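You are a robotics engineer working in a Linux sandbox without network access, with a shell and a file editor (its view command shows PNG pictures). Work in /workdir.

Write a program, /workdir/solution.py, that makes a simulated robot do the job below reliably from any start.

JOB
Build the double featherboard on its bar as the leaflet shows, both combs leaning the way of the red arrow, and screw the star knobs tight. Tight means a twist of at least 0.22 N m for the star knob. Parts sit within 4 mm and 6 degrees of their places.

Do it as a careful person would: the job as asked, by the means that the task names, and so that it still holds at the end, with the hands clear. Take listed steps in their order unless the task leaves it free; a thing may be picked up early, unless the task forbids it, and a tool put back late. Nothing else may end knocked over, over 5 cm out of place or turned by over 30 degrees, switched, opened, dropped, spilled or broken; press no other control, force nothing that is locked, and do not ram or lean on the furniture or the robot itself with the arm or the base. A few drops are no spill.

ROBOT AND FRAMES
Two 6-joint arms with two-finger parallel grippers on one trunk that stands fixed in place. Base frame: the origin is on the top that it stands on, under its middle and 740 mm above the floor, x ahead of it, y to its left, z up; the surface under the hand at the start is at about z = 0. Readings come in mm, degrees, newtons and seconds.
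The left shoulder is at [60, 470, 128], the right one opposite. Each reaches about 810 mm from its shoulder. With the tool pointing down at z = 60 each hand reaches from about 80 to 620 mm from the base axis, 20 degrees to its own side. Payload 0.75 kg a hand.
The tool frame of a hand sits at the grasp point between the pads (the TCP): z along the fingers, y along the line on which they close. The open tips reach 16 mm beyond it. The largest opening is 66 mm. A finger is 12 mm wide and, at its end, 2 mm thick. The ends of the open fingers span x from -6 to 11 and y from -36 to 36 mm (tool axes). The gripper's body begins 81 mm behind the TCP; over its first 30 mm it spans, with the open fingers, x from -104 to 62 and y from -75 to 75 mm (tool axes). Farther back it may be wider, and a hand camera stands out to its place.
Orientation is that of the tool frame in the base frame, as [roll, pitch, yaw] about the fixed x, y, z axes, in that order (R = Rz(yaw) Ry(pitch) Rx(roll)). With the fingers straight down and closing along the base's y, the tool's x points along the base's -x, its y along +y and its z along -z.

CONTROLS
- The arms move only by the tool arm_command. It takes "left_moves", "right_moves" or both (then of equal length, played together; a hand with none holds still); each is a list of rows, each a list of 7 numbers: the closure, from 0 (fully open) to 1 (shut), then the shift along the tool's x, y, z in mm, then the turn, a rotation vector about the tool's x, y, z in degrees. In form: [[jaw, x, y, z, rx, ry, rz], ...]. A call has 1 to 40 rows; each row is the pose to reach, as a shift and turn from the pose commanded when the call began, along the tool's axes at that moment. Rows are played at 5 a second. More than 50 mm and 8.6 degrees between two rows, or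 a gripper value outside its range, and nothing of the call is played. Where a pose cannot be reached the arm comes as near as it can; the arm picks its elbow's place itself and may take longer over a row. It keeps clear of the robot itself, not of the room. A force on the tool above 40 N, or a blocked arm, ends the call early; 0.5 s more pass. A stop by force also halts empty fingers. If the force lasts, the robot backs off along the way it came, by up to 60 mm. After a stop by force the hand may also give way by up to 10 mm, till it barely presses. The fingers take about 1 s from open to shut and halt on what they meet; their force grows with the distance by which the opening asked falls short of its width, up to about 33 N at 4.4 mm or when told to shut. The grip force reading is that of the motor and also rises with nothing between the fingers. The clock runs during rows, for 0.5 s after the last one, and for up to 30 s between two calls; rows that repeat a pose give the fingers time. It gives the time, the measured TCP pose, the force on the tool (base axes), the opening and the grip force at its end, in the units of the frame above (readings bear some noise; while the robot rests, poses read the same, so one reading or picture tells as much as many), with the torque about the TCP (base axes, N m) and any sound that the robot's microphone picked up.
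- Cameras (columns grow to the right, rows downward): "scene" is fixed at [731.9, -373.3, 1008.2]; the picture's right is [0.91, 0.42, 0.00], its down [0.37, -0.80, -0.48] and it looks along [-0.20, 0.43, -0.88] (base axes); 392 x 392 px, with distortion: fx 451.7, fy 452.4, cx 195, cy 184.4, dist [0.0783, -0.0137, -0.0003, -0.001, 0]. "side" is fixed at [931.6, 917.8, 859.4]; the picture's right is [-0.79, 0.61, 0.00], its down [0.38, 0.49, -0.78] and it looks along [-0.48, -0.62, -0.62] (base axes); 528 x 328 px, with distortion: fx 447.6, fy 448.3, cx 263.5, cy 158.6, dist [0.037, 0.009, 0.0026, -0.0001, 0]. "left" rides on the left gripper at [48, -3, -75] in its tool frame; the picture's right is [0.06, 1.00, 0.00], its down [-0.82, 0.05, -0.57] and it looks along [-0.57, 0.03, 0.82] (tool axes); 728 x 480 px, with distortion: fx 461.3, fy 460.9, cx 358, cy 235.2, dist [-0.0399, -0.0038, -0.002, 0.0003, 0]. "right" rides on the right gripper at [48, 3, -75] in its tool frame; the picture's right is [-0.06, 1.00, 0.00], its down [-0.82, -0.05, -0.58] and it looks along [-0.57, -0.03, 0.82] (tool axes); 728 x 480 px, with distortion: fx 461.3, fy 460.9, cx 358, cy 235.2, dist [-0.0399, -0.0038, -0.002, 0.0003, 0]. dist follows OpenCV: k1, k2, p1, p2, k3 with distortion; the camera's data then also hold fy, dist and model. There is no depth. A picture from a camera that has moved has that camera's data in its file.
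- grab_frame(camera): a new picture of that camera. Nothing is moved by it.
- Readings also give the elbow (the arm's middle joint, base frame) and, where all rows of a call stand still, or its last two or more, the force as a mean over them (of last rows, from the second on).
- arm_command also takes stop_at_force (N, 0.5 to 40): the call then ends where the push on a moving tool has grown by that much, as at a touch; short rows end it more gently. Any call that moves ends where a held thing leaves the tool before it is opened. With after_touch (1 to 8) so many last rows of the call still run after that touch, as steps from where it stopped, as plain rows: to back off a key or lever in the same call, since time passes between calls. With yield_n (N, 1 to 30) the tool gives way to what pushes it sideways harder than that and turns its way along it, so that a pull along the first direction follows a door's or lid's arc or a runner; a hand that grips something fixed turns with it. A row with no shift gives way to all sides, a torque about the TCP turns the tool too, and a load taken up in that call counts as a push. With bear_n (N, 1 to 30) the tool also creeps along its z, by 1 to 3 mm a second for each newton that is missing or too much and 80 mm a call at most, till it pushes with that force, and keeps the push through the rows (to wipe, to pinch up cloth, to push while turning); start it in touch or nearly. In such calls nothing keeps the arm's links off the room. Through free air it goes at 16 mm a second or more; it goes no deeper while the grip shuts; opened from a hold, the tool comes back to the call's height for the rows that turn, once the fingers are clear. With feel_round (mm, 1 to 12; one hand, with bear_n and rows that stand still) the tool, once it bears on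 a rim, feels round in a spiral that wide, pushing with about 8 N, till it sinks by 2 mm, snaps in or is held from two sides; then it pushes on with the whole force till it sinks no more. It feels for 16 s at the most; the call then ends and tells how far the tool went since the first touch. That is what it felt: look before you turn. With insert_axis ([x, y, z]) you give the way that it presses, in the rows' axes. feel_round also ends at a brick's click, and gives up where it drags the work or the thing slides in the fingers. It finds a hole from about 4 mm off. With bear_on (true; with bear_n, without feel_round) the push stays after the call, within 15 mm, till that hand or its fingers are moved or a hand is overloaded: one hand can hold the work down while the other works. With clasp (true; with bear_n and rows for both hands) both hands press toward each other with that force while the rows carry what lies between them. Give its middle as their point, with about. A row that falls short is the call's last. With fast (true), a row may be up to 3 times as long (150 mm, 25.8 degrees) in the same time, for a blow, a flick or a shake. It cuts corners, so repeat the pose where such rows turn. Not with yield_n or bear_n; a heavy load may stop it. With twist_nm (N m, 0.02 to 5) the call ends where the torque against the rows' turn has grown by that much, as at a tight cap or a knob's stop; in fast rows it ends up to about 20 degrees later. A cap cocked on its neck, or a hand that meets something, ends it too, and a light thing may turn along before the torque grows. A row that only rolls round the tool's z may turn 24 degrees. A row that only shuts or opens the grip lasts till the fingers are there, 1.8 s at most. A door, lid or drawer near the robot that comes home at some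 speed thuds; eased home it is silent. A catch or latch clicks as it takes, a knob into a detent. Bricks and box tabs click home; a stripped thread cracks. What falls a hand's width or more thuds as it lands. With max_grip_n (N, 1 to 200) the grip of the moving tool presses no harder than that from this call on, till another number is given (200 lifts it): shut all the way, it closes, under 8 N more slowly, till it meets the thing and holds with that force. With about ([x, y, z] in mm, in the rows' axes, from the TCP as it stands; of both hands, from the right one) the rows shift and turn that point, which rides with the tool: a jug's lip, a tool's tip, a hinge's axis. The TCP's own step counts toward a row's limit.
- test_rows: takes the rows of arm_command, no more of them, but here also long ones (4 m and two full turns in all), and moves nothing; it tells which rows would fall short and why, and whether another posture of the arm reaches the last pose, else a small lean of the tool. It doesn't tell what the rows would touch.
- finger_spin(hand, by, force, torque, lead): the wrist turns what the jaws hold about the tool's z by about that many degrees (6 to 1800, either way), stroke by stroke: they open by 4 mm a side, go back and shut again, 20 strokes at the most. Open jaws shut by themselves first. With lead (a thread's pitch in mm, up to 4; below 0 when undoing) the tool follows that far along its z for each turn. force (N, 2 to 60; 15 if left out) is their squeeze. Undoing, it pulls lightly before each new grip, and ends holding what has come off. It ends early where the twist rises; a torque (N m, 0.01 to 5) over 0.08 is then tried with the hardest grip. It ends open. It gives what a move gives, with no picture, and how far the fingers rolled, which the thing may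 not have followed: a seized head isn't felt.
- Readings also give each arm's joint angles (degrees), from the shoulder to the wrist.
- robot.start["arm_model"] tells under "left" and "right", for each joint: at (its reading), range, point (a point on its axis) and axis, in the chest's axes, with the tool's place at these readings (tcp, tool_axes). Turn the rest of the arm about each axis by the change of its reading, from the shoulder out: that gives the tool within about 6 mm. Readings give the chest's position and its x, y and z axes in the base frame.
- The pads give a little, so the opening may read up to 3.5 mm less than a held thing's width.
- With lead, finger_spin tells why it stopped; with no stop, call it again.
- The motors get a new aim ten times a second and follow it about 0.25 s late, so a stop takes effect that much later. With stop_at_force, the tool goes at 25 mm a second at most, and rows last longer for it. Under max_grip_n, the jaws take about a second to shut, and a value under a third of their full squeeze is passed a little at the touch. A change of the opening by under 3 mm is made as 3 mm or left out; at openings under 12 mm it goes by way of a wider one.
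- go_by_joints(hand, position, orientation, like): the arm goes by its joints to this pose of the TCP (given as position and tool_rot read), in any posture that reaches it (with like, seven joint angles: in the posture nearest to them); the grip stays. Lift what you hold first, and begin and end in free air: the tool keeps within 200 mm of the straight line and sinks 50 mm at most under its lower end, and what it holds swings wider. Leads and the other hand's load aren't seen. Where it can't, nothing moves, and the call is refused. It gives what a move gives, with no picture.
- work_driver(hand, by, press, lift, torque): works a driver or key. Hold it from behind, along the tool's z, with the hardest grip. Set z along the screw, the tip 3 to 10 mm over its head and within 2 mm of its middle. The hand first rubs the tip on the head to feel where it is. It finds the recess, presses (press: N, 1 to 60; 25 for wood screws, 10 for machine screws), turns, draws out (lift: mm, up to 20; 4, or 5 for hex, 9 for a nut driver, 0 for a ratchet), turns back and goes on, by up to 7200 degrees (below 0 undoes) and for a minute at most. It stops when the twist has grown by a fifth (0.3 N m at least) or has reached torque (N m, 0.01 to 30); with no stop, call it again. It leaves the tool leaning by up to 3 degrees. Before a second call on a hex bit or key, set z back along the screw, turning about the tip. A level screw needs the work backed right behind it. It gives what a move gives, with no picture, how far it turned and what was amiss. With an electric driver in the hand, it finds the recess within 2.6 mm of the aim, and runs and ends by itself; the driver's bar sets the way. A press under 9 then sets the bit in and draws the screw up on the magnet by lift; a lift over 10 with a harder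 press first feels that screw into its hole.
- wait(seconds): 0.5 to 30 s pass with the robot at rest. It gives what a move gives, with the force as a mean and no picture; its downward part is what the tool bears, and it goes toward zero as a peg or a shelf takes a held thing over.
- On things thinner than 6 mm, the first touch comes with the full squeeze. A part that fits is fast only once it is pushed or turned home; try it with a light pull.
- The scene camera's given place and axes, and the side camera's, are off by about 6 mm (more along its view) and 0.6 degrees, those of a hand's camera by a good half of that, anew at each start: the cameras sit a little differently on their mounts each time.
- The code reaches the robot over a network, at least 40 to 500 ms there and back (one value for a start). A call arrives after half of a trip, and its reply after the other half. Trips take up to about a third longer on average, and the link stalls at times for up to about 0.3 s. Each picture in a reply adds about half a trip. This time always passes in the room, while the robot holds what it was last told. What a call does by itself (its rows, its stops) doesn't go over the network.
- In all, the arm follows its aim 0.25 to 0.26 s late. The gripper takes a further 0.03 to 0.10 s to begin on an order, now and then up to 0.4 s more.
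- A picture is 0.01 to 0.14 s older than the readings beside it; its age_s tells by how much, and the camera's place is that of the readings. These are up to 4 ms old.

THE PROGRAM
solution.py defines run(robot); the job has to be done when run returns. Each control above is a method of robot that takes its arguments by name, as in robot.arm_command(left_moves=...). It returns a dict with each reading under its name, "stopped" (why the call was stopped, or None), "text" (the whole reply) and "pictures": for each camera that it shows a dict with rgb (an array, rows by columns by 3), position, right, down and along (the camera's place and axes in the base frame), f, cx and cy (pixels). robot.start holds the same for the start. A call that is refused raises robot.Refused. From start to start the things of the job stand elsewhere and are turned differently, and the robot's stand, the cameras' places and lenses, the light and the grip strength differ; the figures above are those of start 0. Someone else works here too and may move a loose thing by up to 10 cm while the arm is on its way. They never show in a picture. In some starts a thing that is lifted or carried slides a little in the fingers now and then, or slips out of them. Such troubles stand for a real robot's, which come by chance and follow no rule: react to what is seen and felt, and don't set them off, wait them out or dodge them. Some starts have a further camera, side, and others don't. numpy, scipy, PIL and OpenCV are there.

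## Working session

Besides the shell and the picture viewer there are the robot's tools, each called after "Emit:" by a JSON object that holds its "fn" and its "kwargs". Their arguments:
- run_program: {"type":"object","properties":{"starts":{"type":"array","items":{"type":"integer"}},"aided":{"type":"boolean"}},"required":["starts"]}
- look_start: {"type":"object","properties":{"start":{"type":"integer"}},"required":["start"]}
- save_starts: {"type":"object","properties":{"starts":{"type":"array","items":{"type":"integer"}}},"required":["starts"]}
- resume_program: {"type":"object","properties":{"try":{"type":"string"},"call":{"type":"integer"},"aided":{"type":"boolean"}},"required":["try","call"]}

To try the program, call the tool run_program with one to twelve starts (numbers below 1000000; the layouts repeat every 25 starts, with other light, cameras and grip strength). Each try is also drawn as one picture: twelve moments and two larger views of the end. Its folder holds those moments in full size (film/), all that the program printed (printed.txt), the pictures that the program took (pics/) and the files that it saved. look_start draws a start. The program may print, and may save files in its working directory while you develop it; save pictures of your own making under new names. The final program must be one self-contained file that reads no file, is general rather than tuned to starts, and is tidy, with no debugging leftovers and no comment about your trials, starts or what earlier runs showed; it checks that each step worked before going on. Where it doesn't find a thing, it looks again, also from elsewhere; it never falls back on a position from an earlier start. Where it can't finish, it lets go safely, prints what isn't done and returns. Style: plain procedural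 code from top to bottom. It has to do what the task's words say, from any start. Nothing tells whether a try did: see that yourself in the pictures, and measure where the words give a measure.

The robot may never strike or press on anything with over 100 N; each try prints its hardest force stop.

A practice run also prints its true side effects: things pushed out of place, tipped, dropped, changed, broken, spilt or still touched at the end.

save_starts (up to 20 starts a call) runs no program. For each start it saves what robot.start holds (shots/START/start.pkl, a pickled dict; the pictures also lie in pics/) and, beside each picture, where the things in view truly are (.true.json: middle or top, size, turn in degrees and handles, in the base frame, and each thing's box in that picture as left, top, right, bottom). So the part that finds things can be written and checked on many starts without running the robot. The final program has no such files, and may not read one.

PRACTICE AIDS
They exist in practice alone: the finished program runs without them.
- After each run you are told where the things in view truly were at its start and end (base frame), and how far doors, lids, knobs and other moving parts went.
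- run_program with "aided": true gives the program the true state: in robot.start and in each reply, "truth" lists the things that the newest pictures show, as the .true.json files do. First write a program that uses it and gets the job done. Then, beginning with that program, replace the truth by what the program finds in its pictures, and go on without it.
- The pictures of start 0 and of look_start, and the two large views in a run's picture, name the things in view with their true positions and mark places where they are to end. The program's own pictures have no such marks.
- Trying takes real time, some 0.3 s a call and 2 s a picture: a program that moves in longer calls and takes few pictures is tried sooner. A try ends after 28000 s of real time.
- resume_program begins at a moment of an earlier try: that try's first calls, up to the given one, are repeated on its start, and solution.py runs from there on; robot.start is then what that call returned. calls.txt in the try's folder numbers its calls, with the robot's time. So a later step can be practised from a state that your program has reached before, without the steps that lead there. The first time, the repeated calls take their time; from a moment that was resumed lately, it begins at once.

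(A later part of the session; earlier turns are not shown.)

```bash
cd /workdir; cat src/a_kin.py src/b_move.py
```

```text
import cv2
import numpy as np
from scipy.linalg import block_diag
from scipy.spatial import ConvexHull

HANDS = ("left", "right")
UP = np.array([0.0, 0.0, 1.0])
ARM = {}


# ---------------------------------------------------------------- poses

def rot(v):
    """Rotation matrix of a rotation vector in degrees."""
    return cv2.Rodrigues(np.radians(np.asarray(v, float)))[0]


def rotvec(R):
    """Rotation vector, in degrees, of a rotation matrix."""
    w = np.array([R[2, 1] - R[1, 2], R[0, 2] - R[2, 0], R[1, 0] - R[0, 1]]) / 2
    sine, cosine = np.linalg.norm(w), (np.trace(R) - 1) / 2
    if cosine < -0.9:
        return np.degrees(cv2.Rodrigues(np.ascontiguousarray(R))[0].ravel())
    return np.degrees(w * (np.arctan2(sine, cosine) / sine if sine > 1e-12 else 1))


def frame(p=(0, 0, 0), turn=(0, 0, 0)):
    """4 x 4 pose from a place and a rotation vector."""
    T = np.eye(4)
    T[:3, :3], T[:3, 3] = rot(turn), p
    return T


def inverse(T):
    out = np.eye(4)
    out[:3, :3], out[:3, 3] = T[:3, :3].T, -T[:3, :3].T @ T[:3, 3]
    return out


def apply(T, points):
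    return np.asarray(points, float) @ T[:3, :3].T + T[:3, 3]


def shifted(T, d):
    return frame(d) @ T


def raised(T, dz):
    return frame((0, 0, dz)) @ T


def between(A, B, t):
    """The pose a share t of the way from A to B."""
    T = A @ frame(turn=t * rotvec(A[:3, :3].T @ B[:3, :3]))
    T[:3, 3] = A[:3, 3] + t * (B[:3, 3] - A[:3, 3])
    return T


def bearing(v):
    return np.degrees(np.arctan2(v[1], v[0]))


def wrap(angle, period=360):
    return (angle + period / 2) % period - period / 2


def leaning(p, heading, lean, roll=0):
    """Tool pose at p whose fingers point down, leaning forward along a heading."""
    return frame(p, (0, 0, heading)) @ frame(turn=(0, 180 - lean, 0)) @ frame(turn=(0, 0, roll))


# ---------------------------------------------------------------- kinematics

def set_up_arm(hand, start):
    model = start["arm_model"][hand]
    points = np.array(model["point"]) + start["chest position"]
    upper = points[3] - points[1]
    ARM[hand] = {
        "shoulder": points[1],
        "lengths": (np.linalg.norm(upper), np.linalg.norm(points[5] - points[3]),
                    np.linalg.norm(np.array(model["tcp"]) - model["point"][5])),
        "bend": np.degrees(np.arctan2(np.hypot(*upper[:2]), upper[2])) - model["at"][1],
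        "range": np.array(model["range"])[[0, 1, 3, 4, 5, 6]],
        "error": np.zeros(18),
        "sag": np.zeros(6),
        "push": np.zeros(6),
        "jaw": 0.0,
    }
    ARM[hand]["aim"] = joints_for(hand, read_pose(hand, start))


def links(hand, q):
    """Elbow, wrist and tool pose at joint angles q (signs as on the right arm)."""
    arm = ARM[hand]
    upper, fore, tool = arm["lengths"]
    swing = rot((0, 0, q[0]))
    elbow = arm["shoulder"] + swing @ rot((0, q[1] + arm["bend"], 0))[:, 2] * upper
    R = swing @ rot((0, q[1] + q[2] - 90, 0))
    wrist = elbow + R[:, 0] * fore
    T = np.eye(4)
    T[:3, :3] = R @ rot((q[3], 0, 0)) @ rot((0, q[4] + 90, 0)) @ rot((0, 0, q[5]))
    T[:3, 3] = wrist + T[:3, 2] * tool
    return elbow, wrist, T


def joints_for(hand, T):
    """Joint angles, elbow up, for a tool pose; the arm stretches toward one out of reach."""
    arm = ARM[hand]
    upper, fore, tool = arm["lengths"]
    w = T[:3, 3] - T[:3, 2] * tool - arm["shoulder"]
    span = min(np.linalg.norm(w), upper + fore - 1e-6)
    rise = np.degrees(np.arctan2(w[2], np.hypot(w[0], w[1])))
    at_shoulder = np.degrees(np.arccos((upper ** 2 + span ** 2 - fore ** 2) / (2 * upper * span)))
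    at_elbow = np.degrees(np.arccos((upper ** 2 + fore ** 2 - span ** 2) / (2 * upper * fore)))
    q = [bearing(w), 90 - rise - at_shoulder - arm["bend"], 180 - at_elbow + arm["bend"]]
    M = (rot((0, 0, q[0])) @ rot((0, q[1] + q[2] - 90, 0))).T @ T[:3, :3] @ rot((0, -90, 0))
    wrist = np.arctan2(M[1, 0], -M[2, 0]), np.arccos(np.clip(M[0, 0], -1, 1)), np.arctan2(M[0, 1], M[0, 2])
    return np.r_[q, np.degrees(wrist)]


def read_pose(hand, reply):
    roll, pitch, yaw = reply[hand + "_tool_rot"]
    return (frame(reply[hand + "_position"], (0, 0, yaw)) @ frame(turn=(0, pitch, 0))
            @ frame(turn=(roll, 0, 0)))


def foot_shift(hand, error):
    """How the arm's foot is off, from the error vector: joint zeros, foot, camera mount."""
    shoulder = ARM[hand]["shoulder"]
    return frame(shoulder + error[6:9], error[9:12]) @ frame(-shoulder)


def true_pose(hand, q, error=None):
    error = ARM[hand]["error"] if error is None else error
    return foot_shift(hand, error) @ links(hand, q + error[:6])[2]


def joints_for_true(hand, T):
    error = ARM[hand]["error"]
    return joints_for(hand, inverse(foot_shift(hand, error)) @ T) - error[:6]


# ---------------------------------------------------------------- moving

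# Degrees by which each joint's aim may change before friction lets the joint follow.
BAND = np.array([0.3, 0.72, 0.45, 0.15, 0.15, 0.32])


def sag(hand, q):
    """Degrees by which each joint's aim has to lead to bear the arm's weight."""
    elbow, _, T = links(hand, q)
    out = rot((0, 0, q[0]))[:, 0]
    reach, tilt = (elbow - ARM[hand]["shoulder"]) @ out / 300, T[:3, 2] @ out
    return ARM[hand]["sag"] + [0, -0.55 - 0.87 * reach - 0.2 * tilt, -0.7 - 0.14 * tilt, 0, 0.05 - 0.3 * tilt, 0]


def note(hand, reply):
    ARM[hand]["q"] = joints_for(hand, read_pose(hand, reply))
    ARM[hand]["width"] = reply[hand + "_grip_width"]
    ARM[hand]["reply"] = reply
    return reply


def where(hand):
    return true_pose(hand, ARM[hand]["q"])


def play(robot, hand, aims, **options):
    """Play joint aims as rows of tool poses."""
    arm = ARM[hand]
    for first in range(0, len(aims), 40):
        batch = aims[first:first + 40]
        back = inverse(links(hand, arm["aim"])[2])
        steps = [back @ links(hand, q)[2] for q in batch]
        rows = [[arm["jaw"], *T[:3, 3].tolist(), *rotvec(T[:3, :3]).tolist()] for T in steps]
        reply = note(hand, robot.arm_command(**{hand + "_moves": rows}, **options))
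        arm["aim"] = np.array(batch[-1])
        if reply["stopped"]:
            break
    return reply


def anchor(robot, hand, q):
    """Make the commanded pose known exactly."""
    T = links(hand, q)[2]
    R = T[:3, :3]
    angles = np.degrees([np.arctan2(R[2, 1], R[2, 2]), -np.arcsin(R[2, 0]), np.arctan2(R[1, 0], R[0, 0])])
    note(hand, robot.go_by_joints(hand=hand, position=T[:3, 3].tolist(), orientation=angles.tolist()))
    ARM[hand]["aim"] = np.array(q)


def led(hand, qs):
    """Aims that take the joints along qs against weight and friction."""
    last, push, aims = ARM[hand]["goal"], ARM[hand]["push"], []
    for q in qs:
        push = np.clip(push + (q - last) * 8, -0.8, 0.8)
        aims.append(q + sag(hand, q) + push * BAND)
        last = q
    ARM[hand]["goal"], ARM[hand]["push"] = last, push
    return aims


def line(hand, A, B, step=25, turn=6):
    """Joint angles along the straight way from pose A to pose B."""
    n = int(np.ceil(max(np.linalg.norm(B[:3, 3] - A[:3, 3]) / step,
                        np.linalg.norm(rotvec(A[:3, :3].T @ B[:3, :3])) / turn, 1)))
    return [joints_for_true(hand, between(A, B, k / n)) for k in range(1, n + 1)]


def goal(hand):
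    return true_pose(hand, ARM[hand]["goal"])


def glide(robot, hand, T, step=25, **options):
    return play(robot, hand, led(hand, line(hand, goal(hand), T, step)), **options)


def swing(robot, hand, q):
    """Go straight in joint space."""
    q0 = ARM[hand]["goal"]
    n = int(np.ceil(max(np.abs(q - q0)[:3].sum() / 3, np.abs(q - q0).sum() / 6, 1)))
    return play(robot, hand, led(hand, [q0 + (q - q0) * k / n for k in range(1, n + 1)]))


def shake(hand, q, sizes):
    """Aims that swing about q, so that friction leaves the joints in the middle."""
    signs = (-1.0) ** np.arange(len(sizes))
    middle = q + sag(hand, q)
    ARM[hand]["goal"], ARM[hand]["push"] = q, np.zeros(6)
    return [middle + a * BAND * [1, 1, -1, 1, -1, 1] for a in signs * sizes] + [middle]


def settle(robot, hand, T, within=1.0, tries=5):
    q = joints_for_true(hand, T)
    for k in range(tries):
        play(robot, hand, shake(hand, q, np.linspace(2.0, 0.8, 10)))
        miss = where(hand)[:3, 3] - T[:3, 3]
        if np.linalg.norm(miss * [1, 1, 0.5]) < within:
            break
        ARM[hand]["sag"] = ARM[hand]["sag"] + 0.5 * (q - ARM[hand]["q"])
    return miss


def set_jaw(robot, hand, opening, rows=3, **options):
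    ARM[hand]["jaw"] = float(np.clip(1 - opening / 66, 0, 1))
    return play(robot, hand, [ARM[hand]["aim"]] * rows, **options)
```

```bash
cd /workdir; cat src/c_see.py src/d_fit.py
```

```text
# ---------------------------------------------------------------- shapes
# A thing's frame lies in the middle of its foot, z up. The bar's x follows the red arrow,
# a comb's teeth stand on its +y side and lean along +x, and a knob has a lobe along +y.

def circle(r, z, at=(0, 0), n=24):
    a = (np.arange(n) + 0.5) * 2 * np.pi / n
    return np.c_[at[0] + r * np.cos(a), at[1] + r * np.sin(a), np.full(n, z)]


def star_radius(points):
    return 16.4 + 3.6 * np.cos(5 * np.arctan2(points[..., 0], points[..., 1]))


def star(z, inset=0.0):
    unit = circle(1, 0, n=60)
    return unit * (star_radius(unit) - inset)[:, None] + [0, 0, z]


def box(x0, x1, y0, y1, z):
    return np.array([[x0, y0, z], [x1, y0, z], [x1, y1, z], [x0, y1, z]], float)


def prism(top, foot):
    return np.vstack([top, top * [1, 1, 0] + [0, 0, foot]])


STUD, STUD_TOP, SLOT_Y = 45, 80, -6.8
ARROW = np.array([[75.3, -2.5, 9.6], [87.3, -2.5, 9.6], [87.3, -6.9, 9.6], [96.8, 0, 9.6],
                  [87.3, 6.9, 9.6], [87.3, 2.5, 9.6], [75.3, 2.5, 9.6]])
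TEETH = np.array([[-70, 7.3, 18], [58, 7.3, 18], [70, 29, 18], [-58, 29, 18]])
LOBES = [prism(np.roll(star(22), -9 - 12 * k, 0)[:12], 10) for k in range(5)]

# Convex pieces of each kind with their colours; the first one gives the main colour.
SOLIDS = {
    "mat": [("mat", prism(box(-430, 430, -170, 170, 0), -1))],
    "leaflet": [("paper", np.vstack([box(-210, 210, 56, 58, 265), box(-210, 210, -96, -94, 0)])),
                (None, prism(box(-210, 210, -96, 96, 1), 0))],
    "bar": [("wood", prism(box(-110.4, 110.4, -24, 24, 8.1), 0)), (None, prism(box(-100, 100, -9.5, 9.5, 9), 8)),
            ("red", prism(ARROW[[0, 2, 3, 4, 6]] * [1, 0.7, 1], 8))]
    + [(None, prism(circle(4, STUD_TOP, (x, 0), 8), 9)) for x in (-STUD, STUD)],
    "comb": [("red", prism(TEETH, 0)), ("ash", prism(box(-70.2, 70.2, -29, 7.3, 18), 0))],
    "spacer": [("walnut", prism(circle(14, 18), 0))],
    "washer": [("brass", prism(circle(12, 3), 0))],
    "knob": [("black", prism(circle(13, 22), 10)), ("black", prism(circle(8.7, 10), 0))]
    + [("black", lobe) for lobe in LOBES] + [("warm", prism(circle(5.5, 22.3), 21))],
}


def along(corners, step, closed=True):
    """Points along a polygon, each with its direction."""
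    out = []
    for a, b in zip(corners, np.roll(corners, -1, 0) if closed else corners[1:]):
        length = np.linalg.norm(b - a)
        n = max(1, int(length / step))
        out.append(np.c_[a + np.outer((np.arange(n) + 0.5) / n, b - a), np.tile((b - a) / length, (n, 1))])
    return np.vstack(out)


def rim(loop):
    """The points of a smooth loop, each with its direction."""
    d = np.roll(loop, -1, 0) - np.roll(loop, 1, 0)
    return np.c_[loop, d / np.linalg.norm(d, axis=1)[:, None]]


def facing(edge, eye, side):
    """That part of an edge whose wall faces the eye (side 1) or turns away from it (side -1)."""
    d = eye[:2] - edge[:, :2]
    return edge[side * (edge[:, 4] * d[:, 0] - edge[:, 3] * d[:, 1]) > 0.15 * np.linalg.norm(d, axis=1)]


def flanks(r, z0, z1, eye, at=(0, 0)):
    """The two outlines of an upright cylinder."""
    d = eye[:2] - at
    spread = np.degrees(np.arccos(min(1, r / np.linalg.norm(d))))
    feet = [rot((0, 0, bearing(d) + s * spread))[:, 0] * r + [*at, 0] for s in (-1, 1)]
    return np.vstack([along(np.array([p + z0 * UP, p + z1 * UP]), 3, False) for p in feet])


def contour(kind, eye):
    """The sharp edges that a thing shows to an eye, both in the thing's frame."""
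    if kind == "spacer":
        return np.vstack([rim(circle(4.2, 18, n=16)), facing(rim(circle(13.75, 17.75, n=36)), eye, -1),
                          facing(rim(circle(13.75, 0.25, n=36)), eye, 1), flanks(14, 2, 16, eye)])
    if kind == "washer":
        fine = [facing(rim(circle(12, 0, n=36)), eye, 1), facing(rim(circle(4.3, 3, n=16)), eye, 1)]
        return np.vstack([rim(circle(12, 3, n=36))] + fine * int(np.linalg.norm(eye) < 130))
    if kind == "knob":
        walls = np.vstack([facing(rim(star(21.4, 0.5)), eye, -1), facing(rim(star(10.6, 0.5)), eye, 1),
                           facing(rim(circle(8.7, 0)), eye, 1)])
        rays = (eye - walls[:, :3]) / (eye[2] - walls[:, 2:3])
        cuts = np.stack([walls[:, :3] + rays * (z - walls[:, 2:3]) for z in (10.6, 13, 16, 19, 21.4)])
        buried = (np.linalg.norm(cuts[..., :2], axis=2) < star_radius(cuts) - 0.7).any(0)
        return np.vstack([rim(circle(5.55, 22)), walls[~buried]])
    if kind == "comb":
        slots = [circle(4.2, 18, (x, SLOT_Y)) for x in (-STUD, STUD)]
        return np.vstack([along(box(-70.2, 70.2, -29, 7.3, 18), 5)]
                         + [rim(s) + np.outer(np.sign(s[:, 1] - SLOT_Y), [0, 1.45, 0, 0, 0, 0]) for s in slots])
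    return np.vstack([facing(along(box(-110.4, 110.4, -24, 24, 8.1), 5), eye, -1), along(ARROW, 3)]
                     + [flanks(r, z0, z1, eye, (x, 0)) for x in (-STUD, STUD)
                        for r, z0, z1 in ((3.8, 14, 48), (4, 52, 76))])


def finger(side, width, margin):
    """Hull of a finger in the tool frame."""
    rings = [(16 + margin, 6, 4), (-45, 27, 32), (-58, 22, 60)]
    return np.vstack([box(-x - margin, x + margin, width / 2 - margin, width / 2 + y + margin, z)
                      for z, x, y in rings]) * [1, side, 1]


# ---------------------------------------------------------------- pictures

def camera_pose(shot):
    T = frame(shot["position"])
    u, _, v = np.linalg.svd(np.array([shot["right"], shot["down"], shot["along"]]).T)
    T[:3, :3] = u @ v
    return T


def project(pic, points):
    """Pixels of points given in the camera's frame."""
    x, y = np.moveaxis(points[..., :2] / np.maximum(points[..., 2:], 5), -1, 0)
    k1, k2, p1, p2, k3 = pic["dist"]
    r2 = np.minimum(x * x + y * y, 1.5)
    gain = 1 + r2 * (k1 + r2 * (k2 + r2 * k3))
    a, b = np.clip(x, -1, 1), np.clip(y, -1, 1)
    return np.stack([pic["cx"] + pic["f"] * (x * gain + 2 * p1 * a * b + p2 * (r2 + 2 * a * a)),
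                     pic["cy"] + pic["fy"] * (y * gain + 2 * p2 * a * b + p1 * (r2 + 2 * b * b))], -1)


def pixels(pic, points):
    return project(pic, apply(inverse(pic["eye"]), points))


def sample(image, at, outside=0):
    at = np.asarray(at, np.float32).reshape(len(at), -1, 2)
    return cv2.remap(image, at, None, cv2.INTER_LINEAR, borderValue=(outside,) * 4)


def cover(pic, things):
    """For each pixel the height of the highest of these things, or of the hand, that lies over it."""
    heights = np.full(pic["rgb"].shape[:2], -99, np.float32)
    pieces = [apply(thing["pose"], solid) for thing in things for _, solid in SOLIDS[thing["kind"]]]
    pieces = sorted([(p[:, 2].max(), p) for p in pieces], key=lambda piece: piece[0])
    for top, piece in pieces + [(999, p) for p in pic["fingers"]]:
        hull = cv2.convexHull(np.clip(pixels(pic, piece), -9000, 9000).round().astype(np.int32))
        cv2.fillConvexPoly(heights, hull, float(top))
        cv2.polylines(heights, [hull], True, float(top), 7 if pic["fingers"] else 2)
    return heights


def ramp(value, low, high):
    return np.clip((value - low) / (high - low), 0, 1)


def tell_colours(pic, ground, things):
    """How much each pixel looks like each material, judged against the mat's colour at these points."""
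    logs = np.log(cv2.GaussianBlur(pic["rgb"].astype(np.float32), (0, 0), 0.6) + 10)
    at = pixels(pic, ground)
    seen = sample(logs, at)[sample(cover(pic, things), at, 999) < 0]
    grey = np.median(seen, 0) if len(seen) > 20 else np.full(3, np.log(180), np.float32)
    r, g, b = np.moveaxis(logs - grey, -1, 0)
    light, redder, warmer = (r + g + b) / 3, r - g, g - b
    glare = float(np.log(265) - grey.mean())
    white = ramp(light, min(0.5 * glare, 0.15), min(0.85 * glare, 0.3))
    tint = np.abs(redder) + np.abs(warmer)
    pic["colours"] = {
        "mat": ramp(tint, 0.25, 0.12) * ramp(light, 0.25, 0.15) * ramp(light, -0.7, -0.4),
        "paper": white * ramp(tint, 0.28, 0.16),
        "wood": np.maximum(white, ramp(tint, 0.1, 0.2) * ramp(light, -0.2, -0.05) * ramp(redder, 0.4, 0.3)),
        "ash": ramp(light, min(0.3 * glare, 0.05), min(0.6 * glare, 0.2)) * ramp(redder, 0.19, 0.13),
        "red": np.maximum(ramp(redder, 0.25, 0.45), ramp(redder - warmer, 0.1, 0.3)),
        "walnut": ramp(redder, 0.08, 0.16) * ramp(redder, 0.55, 0.4) * ramp(light, 0, -0.12)
        * ramp(warmer - redder, 0.18, 0.05),
        "brass": np.maximum(white, ramp(warmer - redder, 0.08, 0.22)),
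        "black": ramp(light, -0.1, -0.55) * ramp(tint, 0.4, 0.24),
        "warm": np.maximum(white, ramp(warmer, 0.08, 0.22)),
    }


# ---------------------------------------------------------------- finding things by colour

def stencil(kind, T, eye, pixel):
    """Which colour a thing at T shows where, as cast from the eye onto the level of its foot."""
    pieces = sorted([(colour, apply(T, solid)) for colour, solid in SOLIDS[kind]], key=lambda p: p[1][:, 2].max())
    cast = [((eye + (p - eye) * ((eye[2] - T[2, 3]) / np.maximum(eye[2] - p[:, 2:], 5)))[:, :2] - T[:2, 3]) / pixel
            for _, p in pieces]
    corner = np.floor(np.vstack(cast).min(0)) - 6
    labels = np.zeros((np.vstack(cast).max(0) - corner + 7).astype(int)[::-1], np.uint8)
    colours = list(dict.fromkeys(colour for colour, _ in SOLIDS[kind]))
    for lids in (False, True):
        for (colour, p), spots in zip(pieces, cast):
            spots = spots[p[:, 2] > p[:, 2].mean()] if lids else spots
            shaded = colour in ("wood", "ash") and not lids
            hull = cv2.convexHull(((spots - corner) * 16).round().astype(np.int32))
            cv2.fillConvexPoly(labels, hull, 99 if shaded else colours.index(colour) + 1, shift=4)
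    gap = cv2.distanceTransform((labels != 1).astype(np.uint8), cv2.DIST_L2, 3)
    around = (labels == 0) & (gap < 5)
    masks = [(colours[0], around)] + [(colour, labels == k + 1) for k, colour in enumerate(colours) if colour]
    masks += [("mat", around)] * {"knob": 1, "spacer": 1, "washer": 2}.get(kind, 0)
    return corner, [(colour, np.float32(mask / mask.sum())) for colour, mask in masks if mask.any()]


def seek(pic, kind, poses, reach, pixel, heights, least=0.5):
    """Best match of a kind, shifted by up to reach from one of the poses: its score and its pose."""
    origin, n = poses[0][:3, 3], np.ceil(np.ones(2) * reach / pixel).astype(int)
    stencils = [stencil(kind, T, pic["eye"][:3, 3], pixel) for T in poses]
    low = np.min([corner for corner, _ in stencils], 0) - n
    high = np.max([corner + masks[0][1].shape[::-1] for corner, masks in stencils], 0) + n
    x, y = np.meshgrid(np.arange(low[0], high[0]), np.arange(low[1], high[1]))
    at = pixels(pic, origin + np.stack([x, y, 0 * x], -1) * pixel)
    free = np.float32(sample(heights, at, 999) < origin[2] + 1)
    wanted = {colour for _, masks in stencils for colour, _ in masks}
    maps = {colour: sample(pic["colours"][colour], at) * free for colour in wanted}
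    best = 0, poses[0]
    for T, (corner, masks) in zip(poses, stencils):
        (x0, y0), (rows, columns) = (corner - n - low).astype(int), masks[0][1].shape + 2 * n[::-1]
        window = np.s_[y0:y0 + rows, x0:x0 + columns]
        shown = [cv2.matchTemplate(free[window], weights, cv2.TM_CCORR) for _, weights in masks]
        shares = [cv2.matchTemplate(maps[colour][window], weights, cv2.TM_CCORR) / np.maximum(part, least)
                  for (colour, weights), part in zip(masks, shown)]
        score = (shares[1] - shares[0]) * np.minimum(shown[0] / least, 1)
        for share, part in zip(shares[2:], shown[2:]):
            score *= 0.4 + 0.6 * np.minimum(1.3 * share + 0.7 * ramp(part, least, 0), 1)
        _, top, _, spot = cv2.minMaxLoc(cv2.GaussianBlur(score, (0, 0), 0.7))
        if top > best[0]:
            best = top, shifted(T, [*(spot - n) * pixel, 0])
    return best


def turned(T, angles):
    return [frame(T[:3, 3], (0, 0, a)) @ frame(-T[:3, 3]) @ T for a in angles]


# ---------------------------------------------------------------- measuring things by their edges

def gap_between(A, B):
    """Shift and turn from pose A to pose B, along the axes of A."""
    D = inverse(A) @ B
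    return np.r_[D[:3, 3], rotvec(D[:3, :3])]


def moved_by(T, step):
    return T @ frame(step[:3], step[3:])


def clear_edges(pic, kind, T, heights):
    """The contour points that nothing hides, their pixels and normals, and their share of all."""
    edge = contour(kind, apply(inverse(T), pic["eye"][:3, 3]))
    points = apply(T, edge[:, :3])
    at = pixels(pic, points)
    ahead = pixels(pic, apply(T, edge[:, :3] + 0.1 * edge[:, 3:])) - at
    normals = ahead[:, ::-1] * [-1, 1] / (np.linalg.norm(ahead, axis=1)[:, None] + 1e-9)
    clear = sample(heights, at, 999)[:, 0] < points[:, 2] + 1
    clear &= apply(inverse(pic["eye"]), points)[:, 2] > 20
    return edge[clear, :3], at[clear], normals[clear], clear.mean()


def nearest_edges(pic, at, normals, reach):
    """How far along each normal the likeliest edge lies, and whether there is one."""
    steps = np.arange(-reach - 1, reach + 1.1, 0.5)
    lines = at[:, None] + steps[:, None] * normals[:, None]
    profile = sum(sample(pic["smooth"], lines + k * (normals[:, None, ::-1] * [1, -1])) for k in (-1, 0, 1)) / 3
    slope, steps = np.linalg.norm(profile[:, 2:] - profile[:, :-2], axis=2), steps[2:-2]
    peaks = (slope[:, 1:-1] >= slope[:, 2:]) & (slope[:, 1:-1] > slope[:, :-2]) & (slope[:, 1:-1] > 4)
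    best = np.argmax(peaks * np.minimum(slope[:, 1:-1], 30) * np.exp(-(steps / reach) ** 2), 1)
    rows = np.arange(len(at))
    a, b, c = slope[rows, best], slope[rows, best + 1], slope[rows, best + 2]
    return steps[best] + 0.25 * (a - c) / np.minimum(a - 2 * b + c, -1e-6), peaks[rows, best]


def fit_edges(pic, kind, T, sigma, heights, reaches=(8, 5, 3, 2)):
    """Fit a thing's contour to the picture, from a pose T that is known to within sigma.

    Gives the pose, the picture's own evidence about it (a quadratic cost), and how many
    of the contour's clear points found their edge.
    """
    start, back, prior = T, inverse(pic["eye"]), np.diag(1 / np.square(sigma))
    for reach in reaches:
        points, at, normals, _ = clear_edges(pic, kind, T, heights)
        if len(points) < 12:
            return None
        offsets, found = nearest_edges(pic, at, normals, reach)
        base = project(pic, apply(back @ T, points))
        J = np.stack([np.sum((project(pic, apply(back @ moved_by(T, d), points)) - base) * normals, 1)
                      for d in np.eye(6) * 0.01], 1) / 0.01
        step = np.zeros(6)
        for scale in reach * np.array([2, 0.7, 0.3, 0.25]):
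            weights = found / (1 + ((offsets - J @ step) / scale) ** 2) / 0.5 ** 2
            A = J.T @ (J * weights[:, None])
            step = np.linalg.solve(A + prior, J.T @ (weights * offsets) - prior @ gap_between(start, T))
        T, left = moved_by(T, step), offsets - J @ step
    hits = np.sum(found * np.exp(-(left / 1.2) ** 2))
    return {"pose": T, "A": A, "b": J.T @ (weights * left), "hits": hits, "share": hits / len(points)}
```

```bash
cd /workdir; cat src/e_map.py src/f_plan.py
```

```text
# ---------------------------------------------------------------- the map
# The things' places and the arms' errors are estimated together from all sightings.

THINGS = []     # what is on the table now
MARKS = []      # each place at which a thing has rested
PEGS = []       # the pegs on which washers were found
VIEWS = []      # each hand picture's joint angles and sightings
DOUBT = {}      # covariance of the two arms' errors and of the marks
ERROR_SIGMA = np.array([1, 0.5, 0.5, 2.5, 2, 2.5, 4, 4, 4, 0.3, 0.3, 0.3, 2.5, 2, 3, 0.25, 0.25, 0.25])
MAT_TOP, PEG_TOP = 9, 19
PIXEL = {"mat": 5, "leaflet": 6, "bar": 2, "comb": 2, "knob": 1.5, "spacer": 1.25, "washer": 1.25}
YAWS = {"mat": (180, 6), "leaflet": (360, 10), "bar": (360, 4), "comb": (360, 6), "knob": (72, 12),
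        "spacer": (1, 1), "washer": (1, 1)}
LIKELY = 0.2


def put(thing, T, sigma, shared=0):
    """Note that a thing now rests at T, to within sigma and a shift shared with other such notes."""
    thing["pose"], thing["mark"] = T, len(MARKS)
    MARKS.append({"pose": T, "prior": T, "sigma": np.array(sigma, float),
                  "shared": np.r_[T[:2, :3].T * shared, np.zeros((3, 2))]})
    DOUBT["all"] = block_diag(DOUBT["all"], np.diag(np.square(sigma)))


def of_kind(kind):
    return [thing for thing in THINGS if thing["kind"] == kind]


def others(thing):
    return [other for other in THINGS if other is not thing and other["kind"] != "mat"]


def mat_points(step=20):
    x, y = np.meshgrid(np.arange(-420, 421, step), np.arange(-160, 161, step))
    return apply(of_kind("mat")[0]["pose"], np.c_[x.ravel(), y.ravel(), np.zeros(x.size)])


def eye_pose(hand, q, error):
    return true_pose(hand, q, error) @ frame(error[12:15]) @ ARM[hand]["mount"] @ frame(turn=error[15:])


def carried_over(T):
    """Matrix that takes a small shift and turn into the axes of the frame T."""
    R, (x, y, z) = T[:3, :3].T, np.radians(T[:3, 3])
    return np.block([[R, R @ [[0, z, -y], [-z, 0, x], [y, -x, 0]]], [0 * R, R]])


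def sighting_slopes(view, mark):
    """Which unknowns a sighting depends on, and how."""
    T = inverse(view["eye"]) @ MARKS[mark]["pose"]
    columns = np.r_[18 * HANDS.index(view["hand"]) + np.arange(18), 36 + 6 * mark + np.arange(6)]
    return T, columns, np.c_[-carried_over(T) @ view["slopes"], np.eye(6)]


def solve(rounds=2):
    for _ in range(rounds):
        sigma = np.concatenate([ERROR_SIGMA] * 2 + [mark["sigma"] for mark in MARKS])
        off = np.concatenate([ARM[hand]["error"] for hand in HANDS]
                             + [gap_between(mark["prior"], mark["pose"]) for mark in MARKS])
        shared = np.vstack([np.zeros((36, 2))] + [mark["shared"] for mark in MARKS])
        H = np.linalg.inv(np.diag(sigma ** 2) + shared @ shared.T)
        pull = -H @ off
        for view in VIEWS:
            view["eye"] = eye_pose(view["hand"], view["q"], ARM[view["hand"]]["error"])
            for seen in view["seen"]:
                T, columns, J = sighting_slopes(view, seen["mark"])
                miss = seen["root"] @ gap_between(seen["pose"], T) - seen["aim"]
                weight = 1 / (1 + miss @ miss / 20) if seen["settled"] else 1
                J, seen["settled"] = seen["root"] @ J, True
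                H[np.ix_(columns, columns)] += weight * J.T @ J
                pull[columns] -= weight * J.T @ miss
        DOUBT["all"] = np.linalg.inv(H)
        step = DOUBT["all"] @ pull
        for k, hand in enumerate(HANDS):
            ARM[hand]["error"] = ARM[hand]["error"] + step[18 * k:18 * k + 18]
        for mark, change in zip(MARKS, step[36:].reshape(-1, 6)):
            mark["pose"] = moved_by(mark["pose"], change)
    for thing in THINGS:
        thing["pose"] = MARKS[thing["mark"]]["pose"]


def expected_doubt(pic, thing):
    """Covariance of a thing's pose as this picture should show it."""
    _, columns, J = sighting_slopes(pic["view"], thing["mark"])
    return J @ DOUBT["all"][np.ix_(columns, columns)] @ J.T


def as_sighting(pic, fit):
    """A fit as a weighted measurement, with the errors that all its edge points share."""
    far = np.linalg.norm(fit["pose"][:3, 3] - pic["eye"][:3, 3])
    ray = apply(inverse(fit["pose"]), pic["eye"][:3, 3])
    shared = block_diag(np.eye(3) * (0.15 + far / 2000) ** 2 + np.outer(ray, ray) * 0.004 ** 2, np.eye(3) * 0.25 ** 2)
    A = fit["A"] + np.eye(6) * 1e-4
    root = np.linalg.cholesky(np.linalg.inv(np.linalg.inv(A) + shared)).T
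    return {"pose": inverse(pic["eye"]) @ fit["pose"], "root": root, "aim": root @ np.linalg.solve(A, fit["b"]),
            "settled": False}


def surprise(pic, thing, seen):
    """Squared Mahalanobis distance of a sighting from what the map expects."""
    miss = seen["root"] @ gap_between(seen["pose"], inverse(pic["eye"]) @ thing["pose"]) - seen["aim"]
    return miss @ np.linalg.solve(np.eye(6) + seen["root"] @ expected_doubt(pic, thing) @ seen["root"].T, miss)


def sight(pic, thing, wide=0):
    """Measure a thing in a hand picture and enter it in the map; tells whether it was seen."""
    kind, T, heights = thing["kind"], thing["pose"], cover(pic, others(thing))
    sigma = np.sqrt(np.diag(expected_doubt(pic, thing)))
    if not wide and clear_edges(pic, kind, T, heights)[3] < (0.35 if kind in ("bar", "comb") else 0.7):
        return False
    period, step = YAWS[kind]
    swing = period / 2 if wide or kind == "knob" else min(period / 2, 3 * sigma[5])
    angles = np.arange(-(swing // (step / 2)), swing // (step / 2) + 1) * step / 2
    score, T = seek(pic, kind, turned(T, angles), wide or 5 + 3 * sigma[:2].max(), PIXEL[kind], heights, 0.35)
    if wide:
        score, T = seek(pic, kind, turned(T, np.array([-1, 0, 1]) * step / 3), 8, PIXEL[kind], heights, 0.35)
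    if score < LIKELY:
        return False
    if kind in ("knob", "spacer", "washer"):
        T = min(turned(T, np.arange(0, 360, period)), key=lambda A: -A[:3, 0] @ thing["pose"][:3, 0])
    fit = fit_edges(pic, kind, T, np.r_[3, 3, np.hypot(sigma[2:5], 0.5), 4], heights)
    if not fit or fit["share"] < 0.55:
        return False
    seen = as_sighting(pic, fit)
    if surprise(pic, thing, seen) > 30:
        if fit["share"] < 0.7:
            return False
        shift = fit["pose"][:3, 3] - thing["pose"][:3, 3]
        turn = bearing(fit["pose"][:3, 0]) - bearing(thing["pose"][:3, 0])
        put(thing, shifted(turned(thing["pose"], [turn])[0], shift * [1, 1, 0]), [20, 20, 0.3, 0.1, 0.1, 20])
    pic["view"]["seen"].append(dict(seen, mark=thing["mark"]))
    if sigma[:2].max() > 2:
        solve()
        place_eye(pic)
    return True


def place_eye(pic):
    view, arm = pic["view"], ARM[pic["view"]["hand"]]
    tool = true_pose(view["hand"], view["q"])
    pic["eye"] = view["eye"] = eye_pose(view["hand"], view["q"], arm["error"])
    pic["fingers"] = [apply(tool, finger(side, pic["width"], pic["margin"])) for side in (-1, 1)]


def hand_picture(hand, shot, width):
    arm = ARM[hand]
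    q = joints_for(hand, camera_pose(shot) @ inverse(arm["mount"]))
    eye = eye_pose(hand, q, arm["error"])
    slopes = np.stack([gap_between(eye, eye_pose(hand, q, arm["error"] + d)) for d in np.eye(18) * 0.01], 1) / 0.01
    first = 18 * HANDS.index(hand) + 12
    pic = dict(shot, view={"hand": hand, "q": q, "slopes": slopes, "seen": []}, width=width,
               margin=0.7 + 1.5 * np.sqrt(np.diag(DOUBT["all"])[first:first + 3].max()),
               smooth=cv2.GaussianBlur(shot["rgb"].astype(np.float32), (0, 0), 0.7))
    VIEWS.append(pic["view"])
    place_eye(pic)
    tell_colours(pic, mat_points(), others(None))
    return pic


def sight_all(pic):
    """Sight whatever the picture shows well enough, the large things first; gives those seen."""
    seen = []
    for kind in ("comb", "bar", "knob", "spacer", "washer"):
        for thing in sorted(of_kind(kind), key=lambda t: np.linalg.norm(t["pose"][:3, 3] - pic["eye"][:3, 3])):
            near = np.linalg.norm(thing["pose"][:3, 3] - pic["eye"][:3, 3]) < 450
            sure = kind in ("comb", "bar") or expected_doubt(pic, thing)[:2, :2].trace() < 20 ** 2
            if near and sure and sight(pic, thing):
                seen.append(thing)
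    solve()
    place_eye(pic)
    return seen


def search(pic, kind, centre, reach, least=0.5):
    """The best match of a kind near a place, among what the known things leave free."""
    (period, step), heights = YAWS[kind], cover(pic, others(None))
    poses = turned(frame(centre), np.arange(0, period, step))
    score, T = seek(pic, kind, poses, reach, PIXEL[kind] * 1.6, heights, least)
    for fine in (0.5, 0.2):
        poses = turned(T, np.arange(-2, 3) * step * fine if period > 1 else [0])
        score, T = seek(pic, kind, poses, PIXEL[kind] * 10, PIXEL[kind], heights, least)
    return score, T


def take_stock(shot):
    """Add to the map what is missing there and shows in a picture of a fixed camera."""
    pic = dict(shot, eye=camera_pose(shot), fingers=[])
    x, y = np.meshgrid(np.arange(300, 700, 20), np.arange(-400, 401, 20))
    tell_colours(pic, mat_points() if THINGS else np.c_[x.ravel(), y.ravel(), np.full(x.size, MAT_TOP)], [])
    for kind, count in (("mat", 1), ("leaflet", 1), ("bar", 1), ("comb", 2), ("spacer", 2), ("washer", 2), ("knob", 2)):
        for _ in range(count - len(of_kind(kind))):
            if kind in ("mat", "leaflet"):
                score, T = search(pic, kind, (500, 0, MAT_TOP) if kind == "mat" else (200, 0, 0), 200)
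            elif of_kind("mat"):
                area = mat_points()
                centre = [*area.mean(0)[:2], PEG_TOP if kind == "washer" else MAT_TOP]
                score, T = search(pic, kind, centre, np.ptp(area[:, :2], axis=0) / 2 + 15)
            if DEBUG: DEBUG(pic, {"kind": kind, "pose": T}, score, None, 0)
            if score > 0.75 * LIKELY:
                THINGS.append({"kind": kind})
                put(THINGS[-1], T, [5, 5, 0.3, 0.1, 0.1, 20 if kind == "knob" else 3], 15)
    solve()
DEBUG = None


# ---------------------------------------------------------------- planning

# Height of the grip over a part's foot, its depth in the fingers, the opening, and the width read when held.
GRIP = {"comb": (12, 9, 66, 57.0), "spacer": (12, 9, 42, 26.8), "washer": (1.5, 9, 38, 22.6), "knob": (16, 5, 54, 35.5)}
SPINS = {"comb": [0], "spacer": range(0, 360, 15), "washer": range(0, 360, 15), "knob": range(0, 360, 72)}
BACK_OFF = 60
HOVER = 30


def wire(*boxes, step=14):
    return np.vstack([along(b, step)[:, :3] for b in boxes] + list(boxes))


HAND_BODY = wire(box(-19, 19, -75, 75, -75), box(-19, 19, -75, 75, -100), box(40, 62, -14, 14, -73),
                 box(40, 62, -14, 14, -93), box(-105, -62, -23, 23, -95), box(-122, -80, -23, 23, -140))
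FINGER = wire(*[box(-x, x, 0, y, z) for z, x, y in
                ((16, 5.5, 2), (8, 8, 5), (-2, 12, 10), (-14, 16, 15), (-29, 21, 21), (-45, 27, 30), (-60, 19, 45))], step=9)


def obstacles(things):
    """The faces of these things' convex pieces, and where each piece's faces begin."""
    pieces = [apply(thing["pose"], solid) for thing in things for _, solid in SOLIDS[thing["kind"]]]
    faces = [np.unique(ConvexHull(piece).equations.round(3), axis=0) for piece in pieces + PEGS]
    return np.vstack(faces), np.cumsum([0] + [len(f) for f in faces[:-1]])


def distances(points, walls):
    faces, firsts = walls
    return np.maximum.reduceat(points @ faces[:, :3].T + faces[:, 3], firsts, axis=1).min(1)


def room(hand, q, opening, walls, load=None):
    """How much room is left round the fingers and their load, and round the rest of the arm."""
    arm = ARM[hand]
    elbow, wrist, T = links(hand, q + arm["error"][:6])
    foot, share = foot_shift(hand, arm["error"]), np.linspace(0, 1, 13)[:, None]
    limbs = [(arm["shoulder"] + (elbow - arm["shoulder"]) * share, 62), (elbow + (wrist - elbow) * share, 58),
             (apply(T, [[0, 0, z] for z in (-170, -145, -120)]), 42), (apply(T, HAND_BODY), 5)]
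    spare = min((np.minimum(distances(apply(foot, p), walls), p[:, 2] - MAT_TOP) - r).min() for p, r in limbs)
    tips = FINGER + [0, opening / 2, 0]
    tips = [tips, tips * [1, -1, 1]]
    if load:
        tips += [apply(load["grip"], outline(load["kind"]))]
    return distances(apply(foot @ T, np.vstack(tips)), walls).min(), spare


def outline(kind):
    """Points all over a part's outside."""
    if kind == "comb":
        return wire(box(-70, 70, -29, 29, 0), box(-70, 70, -10, 10, 0), box(-70, 70, -29, 29, 18), step=10)
    radius, height = {"spacer": (14, 18), "washer": (12, 3), "knob": (20, 22)}[kind]
    return np.vstack([circle(radius, 0, n=12), circle(radius, height, n=12), [[0, 0, 0]]])


def posture_cost(hand, q):
    span = np.linalg.norm(links(hand, q)[1] - ARM[hand]["shoulder"])
    if not (250 < span < 596 and abs(q[0]) < 100 and abs(q[3]) < 80 and 8 < q[4] < 120 and abs(q[5]) < 165):
        return np.inf
    return 2 * ramp(span, 560, 596) + abs(q[3]) / 60 + abs(q[5]) / 120 + ramp(q[4], 25, 8) + ramp(q[4], 95, 120)


def cost_of(hand, poses, opening, walls, load=None, gap=2):
    """How awkward these tool poses are; infinite if one is out of reach or too near something."""
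    qs = [joints_for_true(hand, T) for T in poses]
    cost = max(posture_cost(hand, q) for q in qs)
    for q in qs if cost < np.inf else []:
        at_tips, spare = room(hand, q, opening, walls, load)
        if at_tips < gap or spare < 0:
            return np.inf
        cost += (2 * ramp(at_tips, gap + 8, gap) + 2 * ramp(spare, 25, 0)) / len(qs)
    return cost


def grips(kind):
    """Tool poses in a part's frame that hold it well, each with a cost."""
    height, depth = GRIP[kind][:2]
    for lean in range(0, 61, 5):
        for side in (1, -1) if kind in ("comb", "knob") else (-1,):
            point = {"comb": (15 * side, 0, height), "knob": (0, 1.4, height)}.get(kind, (0, 0, height))
            yield abs(lean - 25) / 15, leaning(point, 90 + 90 * side, lean) @ frame((0, 0, -depth))


def backed(T, by=BACK_OFF):
    return T @ frame((0, 0, -by))


def best_spin(hand, kind, P, G, walls, way, spins=None):
    """The cheapest of the turns that leave a part at P looking the same: its cost and the part's pose."""
    options = [P @ frame(turn=(0, 0, a)) for a in spins or SPINS[kind]]
    options = sorted([(posture_cost(hand, joints_for_true(hand, A @ G)), k) for k, A in enumerate(options)
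                      if A[:3, :3] @ G[:3, 2] @ (P[:3, 3] - ARM[hand]["shoulder"]) > -250])[:7], options
    best = np.inf, P
    for lowest, k in options[0]:
        if lowest < best[0]:
            best = min(best, (cost_of(hand, way(options[1][k] @ G), GRIP[kind][2], walls), options[1][k]),
                       key=lambda option: option[0])
    return best


def on_mat(T):
    return [T, backed(T, 25), backed(T), raised(T, 35)]


def on_studs(seat):
    lift = of_kind("bar")[0]["pose"][2, 3] + STUD_TOP + HOVER - seat[2, 3]
    return lambda T: [T, backed(T), raised(T, lift)]


def options_at(kind, P, walls, way, choices, spins=None):
    """Those of the (hand, grip) choices that work for a part at P, with cost and pose."""
    found = {key: best_spin(key[0], kind, P, G, walls, way, spins) for key, (_, G) in choices.items()}
    return {key: option for key, option in found.items() if option[0] < np.inf}


def free_spots(kind, near, walls):
    """Poses on the mat at which a part would lie well clear of the rest, the nearest first."""
    mat, points = of_kind("mat")[0]["pose"], outline(kind)
    for p in sorted(mat_points(40), key=lambda p: np.linalg.norm(p - near)):
        for yaw in range(0, 360, 30) if kind == "comb" else (0,):
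            P = frame(p, (0, 0, yaw))
            inside = (np.abs(apply(inverse(mat) @ P, points)[:, :2]) < [415, 155]).all()
            if inside and distances(apply(P, points), walls).min() > 25:
                yield P


def plan_for(thing, seat):
    """How to take a part to its seat, or else to a spot on the mat from which that can be done."""
    kind, walls = thing["kind"], obstacles(others(thing))
    choices = {(hand, k): grip for hand in HANDS for k, grip in enumerate(grips(kind))}
    takes = options_at(kind, thing["pose"], walls, on_mat, choices)
    gives = options_at(kind, seat, walls, on_studs(seat), choices, None if kind == "comb" else SPINS["spacer"])
    plans = [(choices[key][0] + takes[key][0] + gives[key][0], key, gives[key][1], True) for key in takes if key in gives]
    if takes and gives and min([plan[0] for plan in plans] + [np.inf]) > 7:
        lasts = sorted(gives, key=lambda key: choices[key][0] + gives[key][0])
        firsts = sorted(takes, key=lambda key: choices[key][0] + takes[key][0])
        lasts, firsts = [{key: choices[key] for key in keys[:8]} for keys in (lasts, firsts)]
        enough = len(plans) + 12
        for P in free_spots(kind, 0.7 * thing["pose"][:3, 3] + 0.3 * seat[:3, 3], walls):
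            again = options_at(kind, P, walls, on_mat, lasts)
            drops = options_at(kind, P, walls, on_mat, firsts, None if kind == "comb" else SPINS["spacer"]) if again else {}
            if drops:
                rest = min(choices[key][0] + again[key][0] + gives[key][0] for key in again)
                key = min(drops, key=lambda key: choices[key][0] + takes[key][0] + drops[key][0])
                plans.append((4 + rest + 0.3 * (takes[key][0] + drops[key][0]), key, drops[key][1], False))
            if len(plans) >= enough:
                break
    if not plans:
        return {"cost": np.inf}
    cost, key, to, final = min(plans, key=lambda plan: plan[0])
    return {"cost": cost, "thing": thing, "hand": key[0], "grip": choices[key][1], "to": to, "final": final,
            "spin": inverse(thing["pose"]) @ takes[key][1]}


def plan_strokes(knob):
    """The hand, grip and first pose with which a knob on its stud is best turned by a fifth of a turn."""
    walls, plans = obstacles(others(knob)), []
    for hand in HANDS:
        for cost, G in grips("knob"):
            for spin in SPINS["knob"]:
                arc = [knob["pose"] @ frame(turn=(0, 0, spin - a)) @ G for a in (0, 24, 48, 72)]
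                plans.append((cost + cost_of(hand, arc + [backed(arc[0])], GRIP["knob"][2], walls), hand, G, spin))
    return min(plans, key=lambda plan: plan[0])


def seats():
    """Each part's kind and its pose in the bar's frame, in the leaflet's order."""
    steps = [("comb", 9.6), ("spacer", 27.6), ("comb", 45.6), ("washer", 63.6), ("knob", 74)]
    return [(kind, frame((x, -SLOT_Y * (kind == "comb"), z)))
            for kind, z in steps for x in ((0,) if kind == "comb" else (STUD, -STUD))]
```

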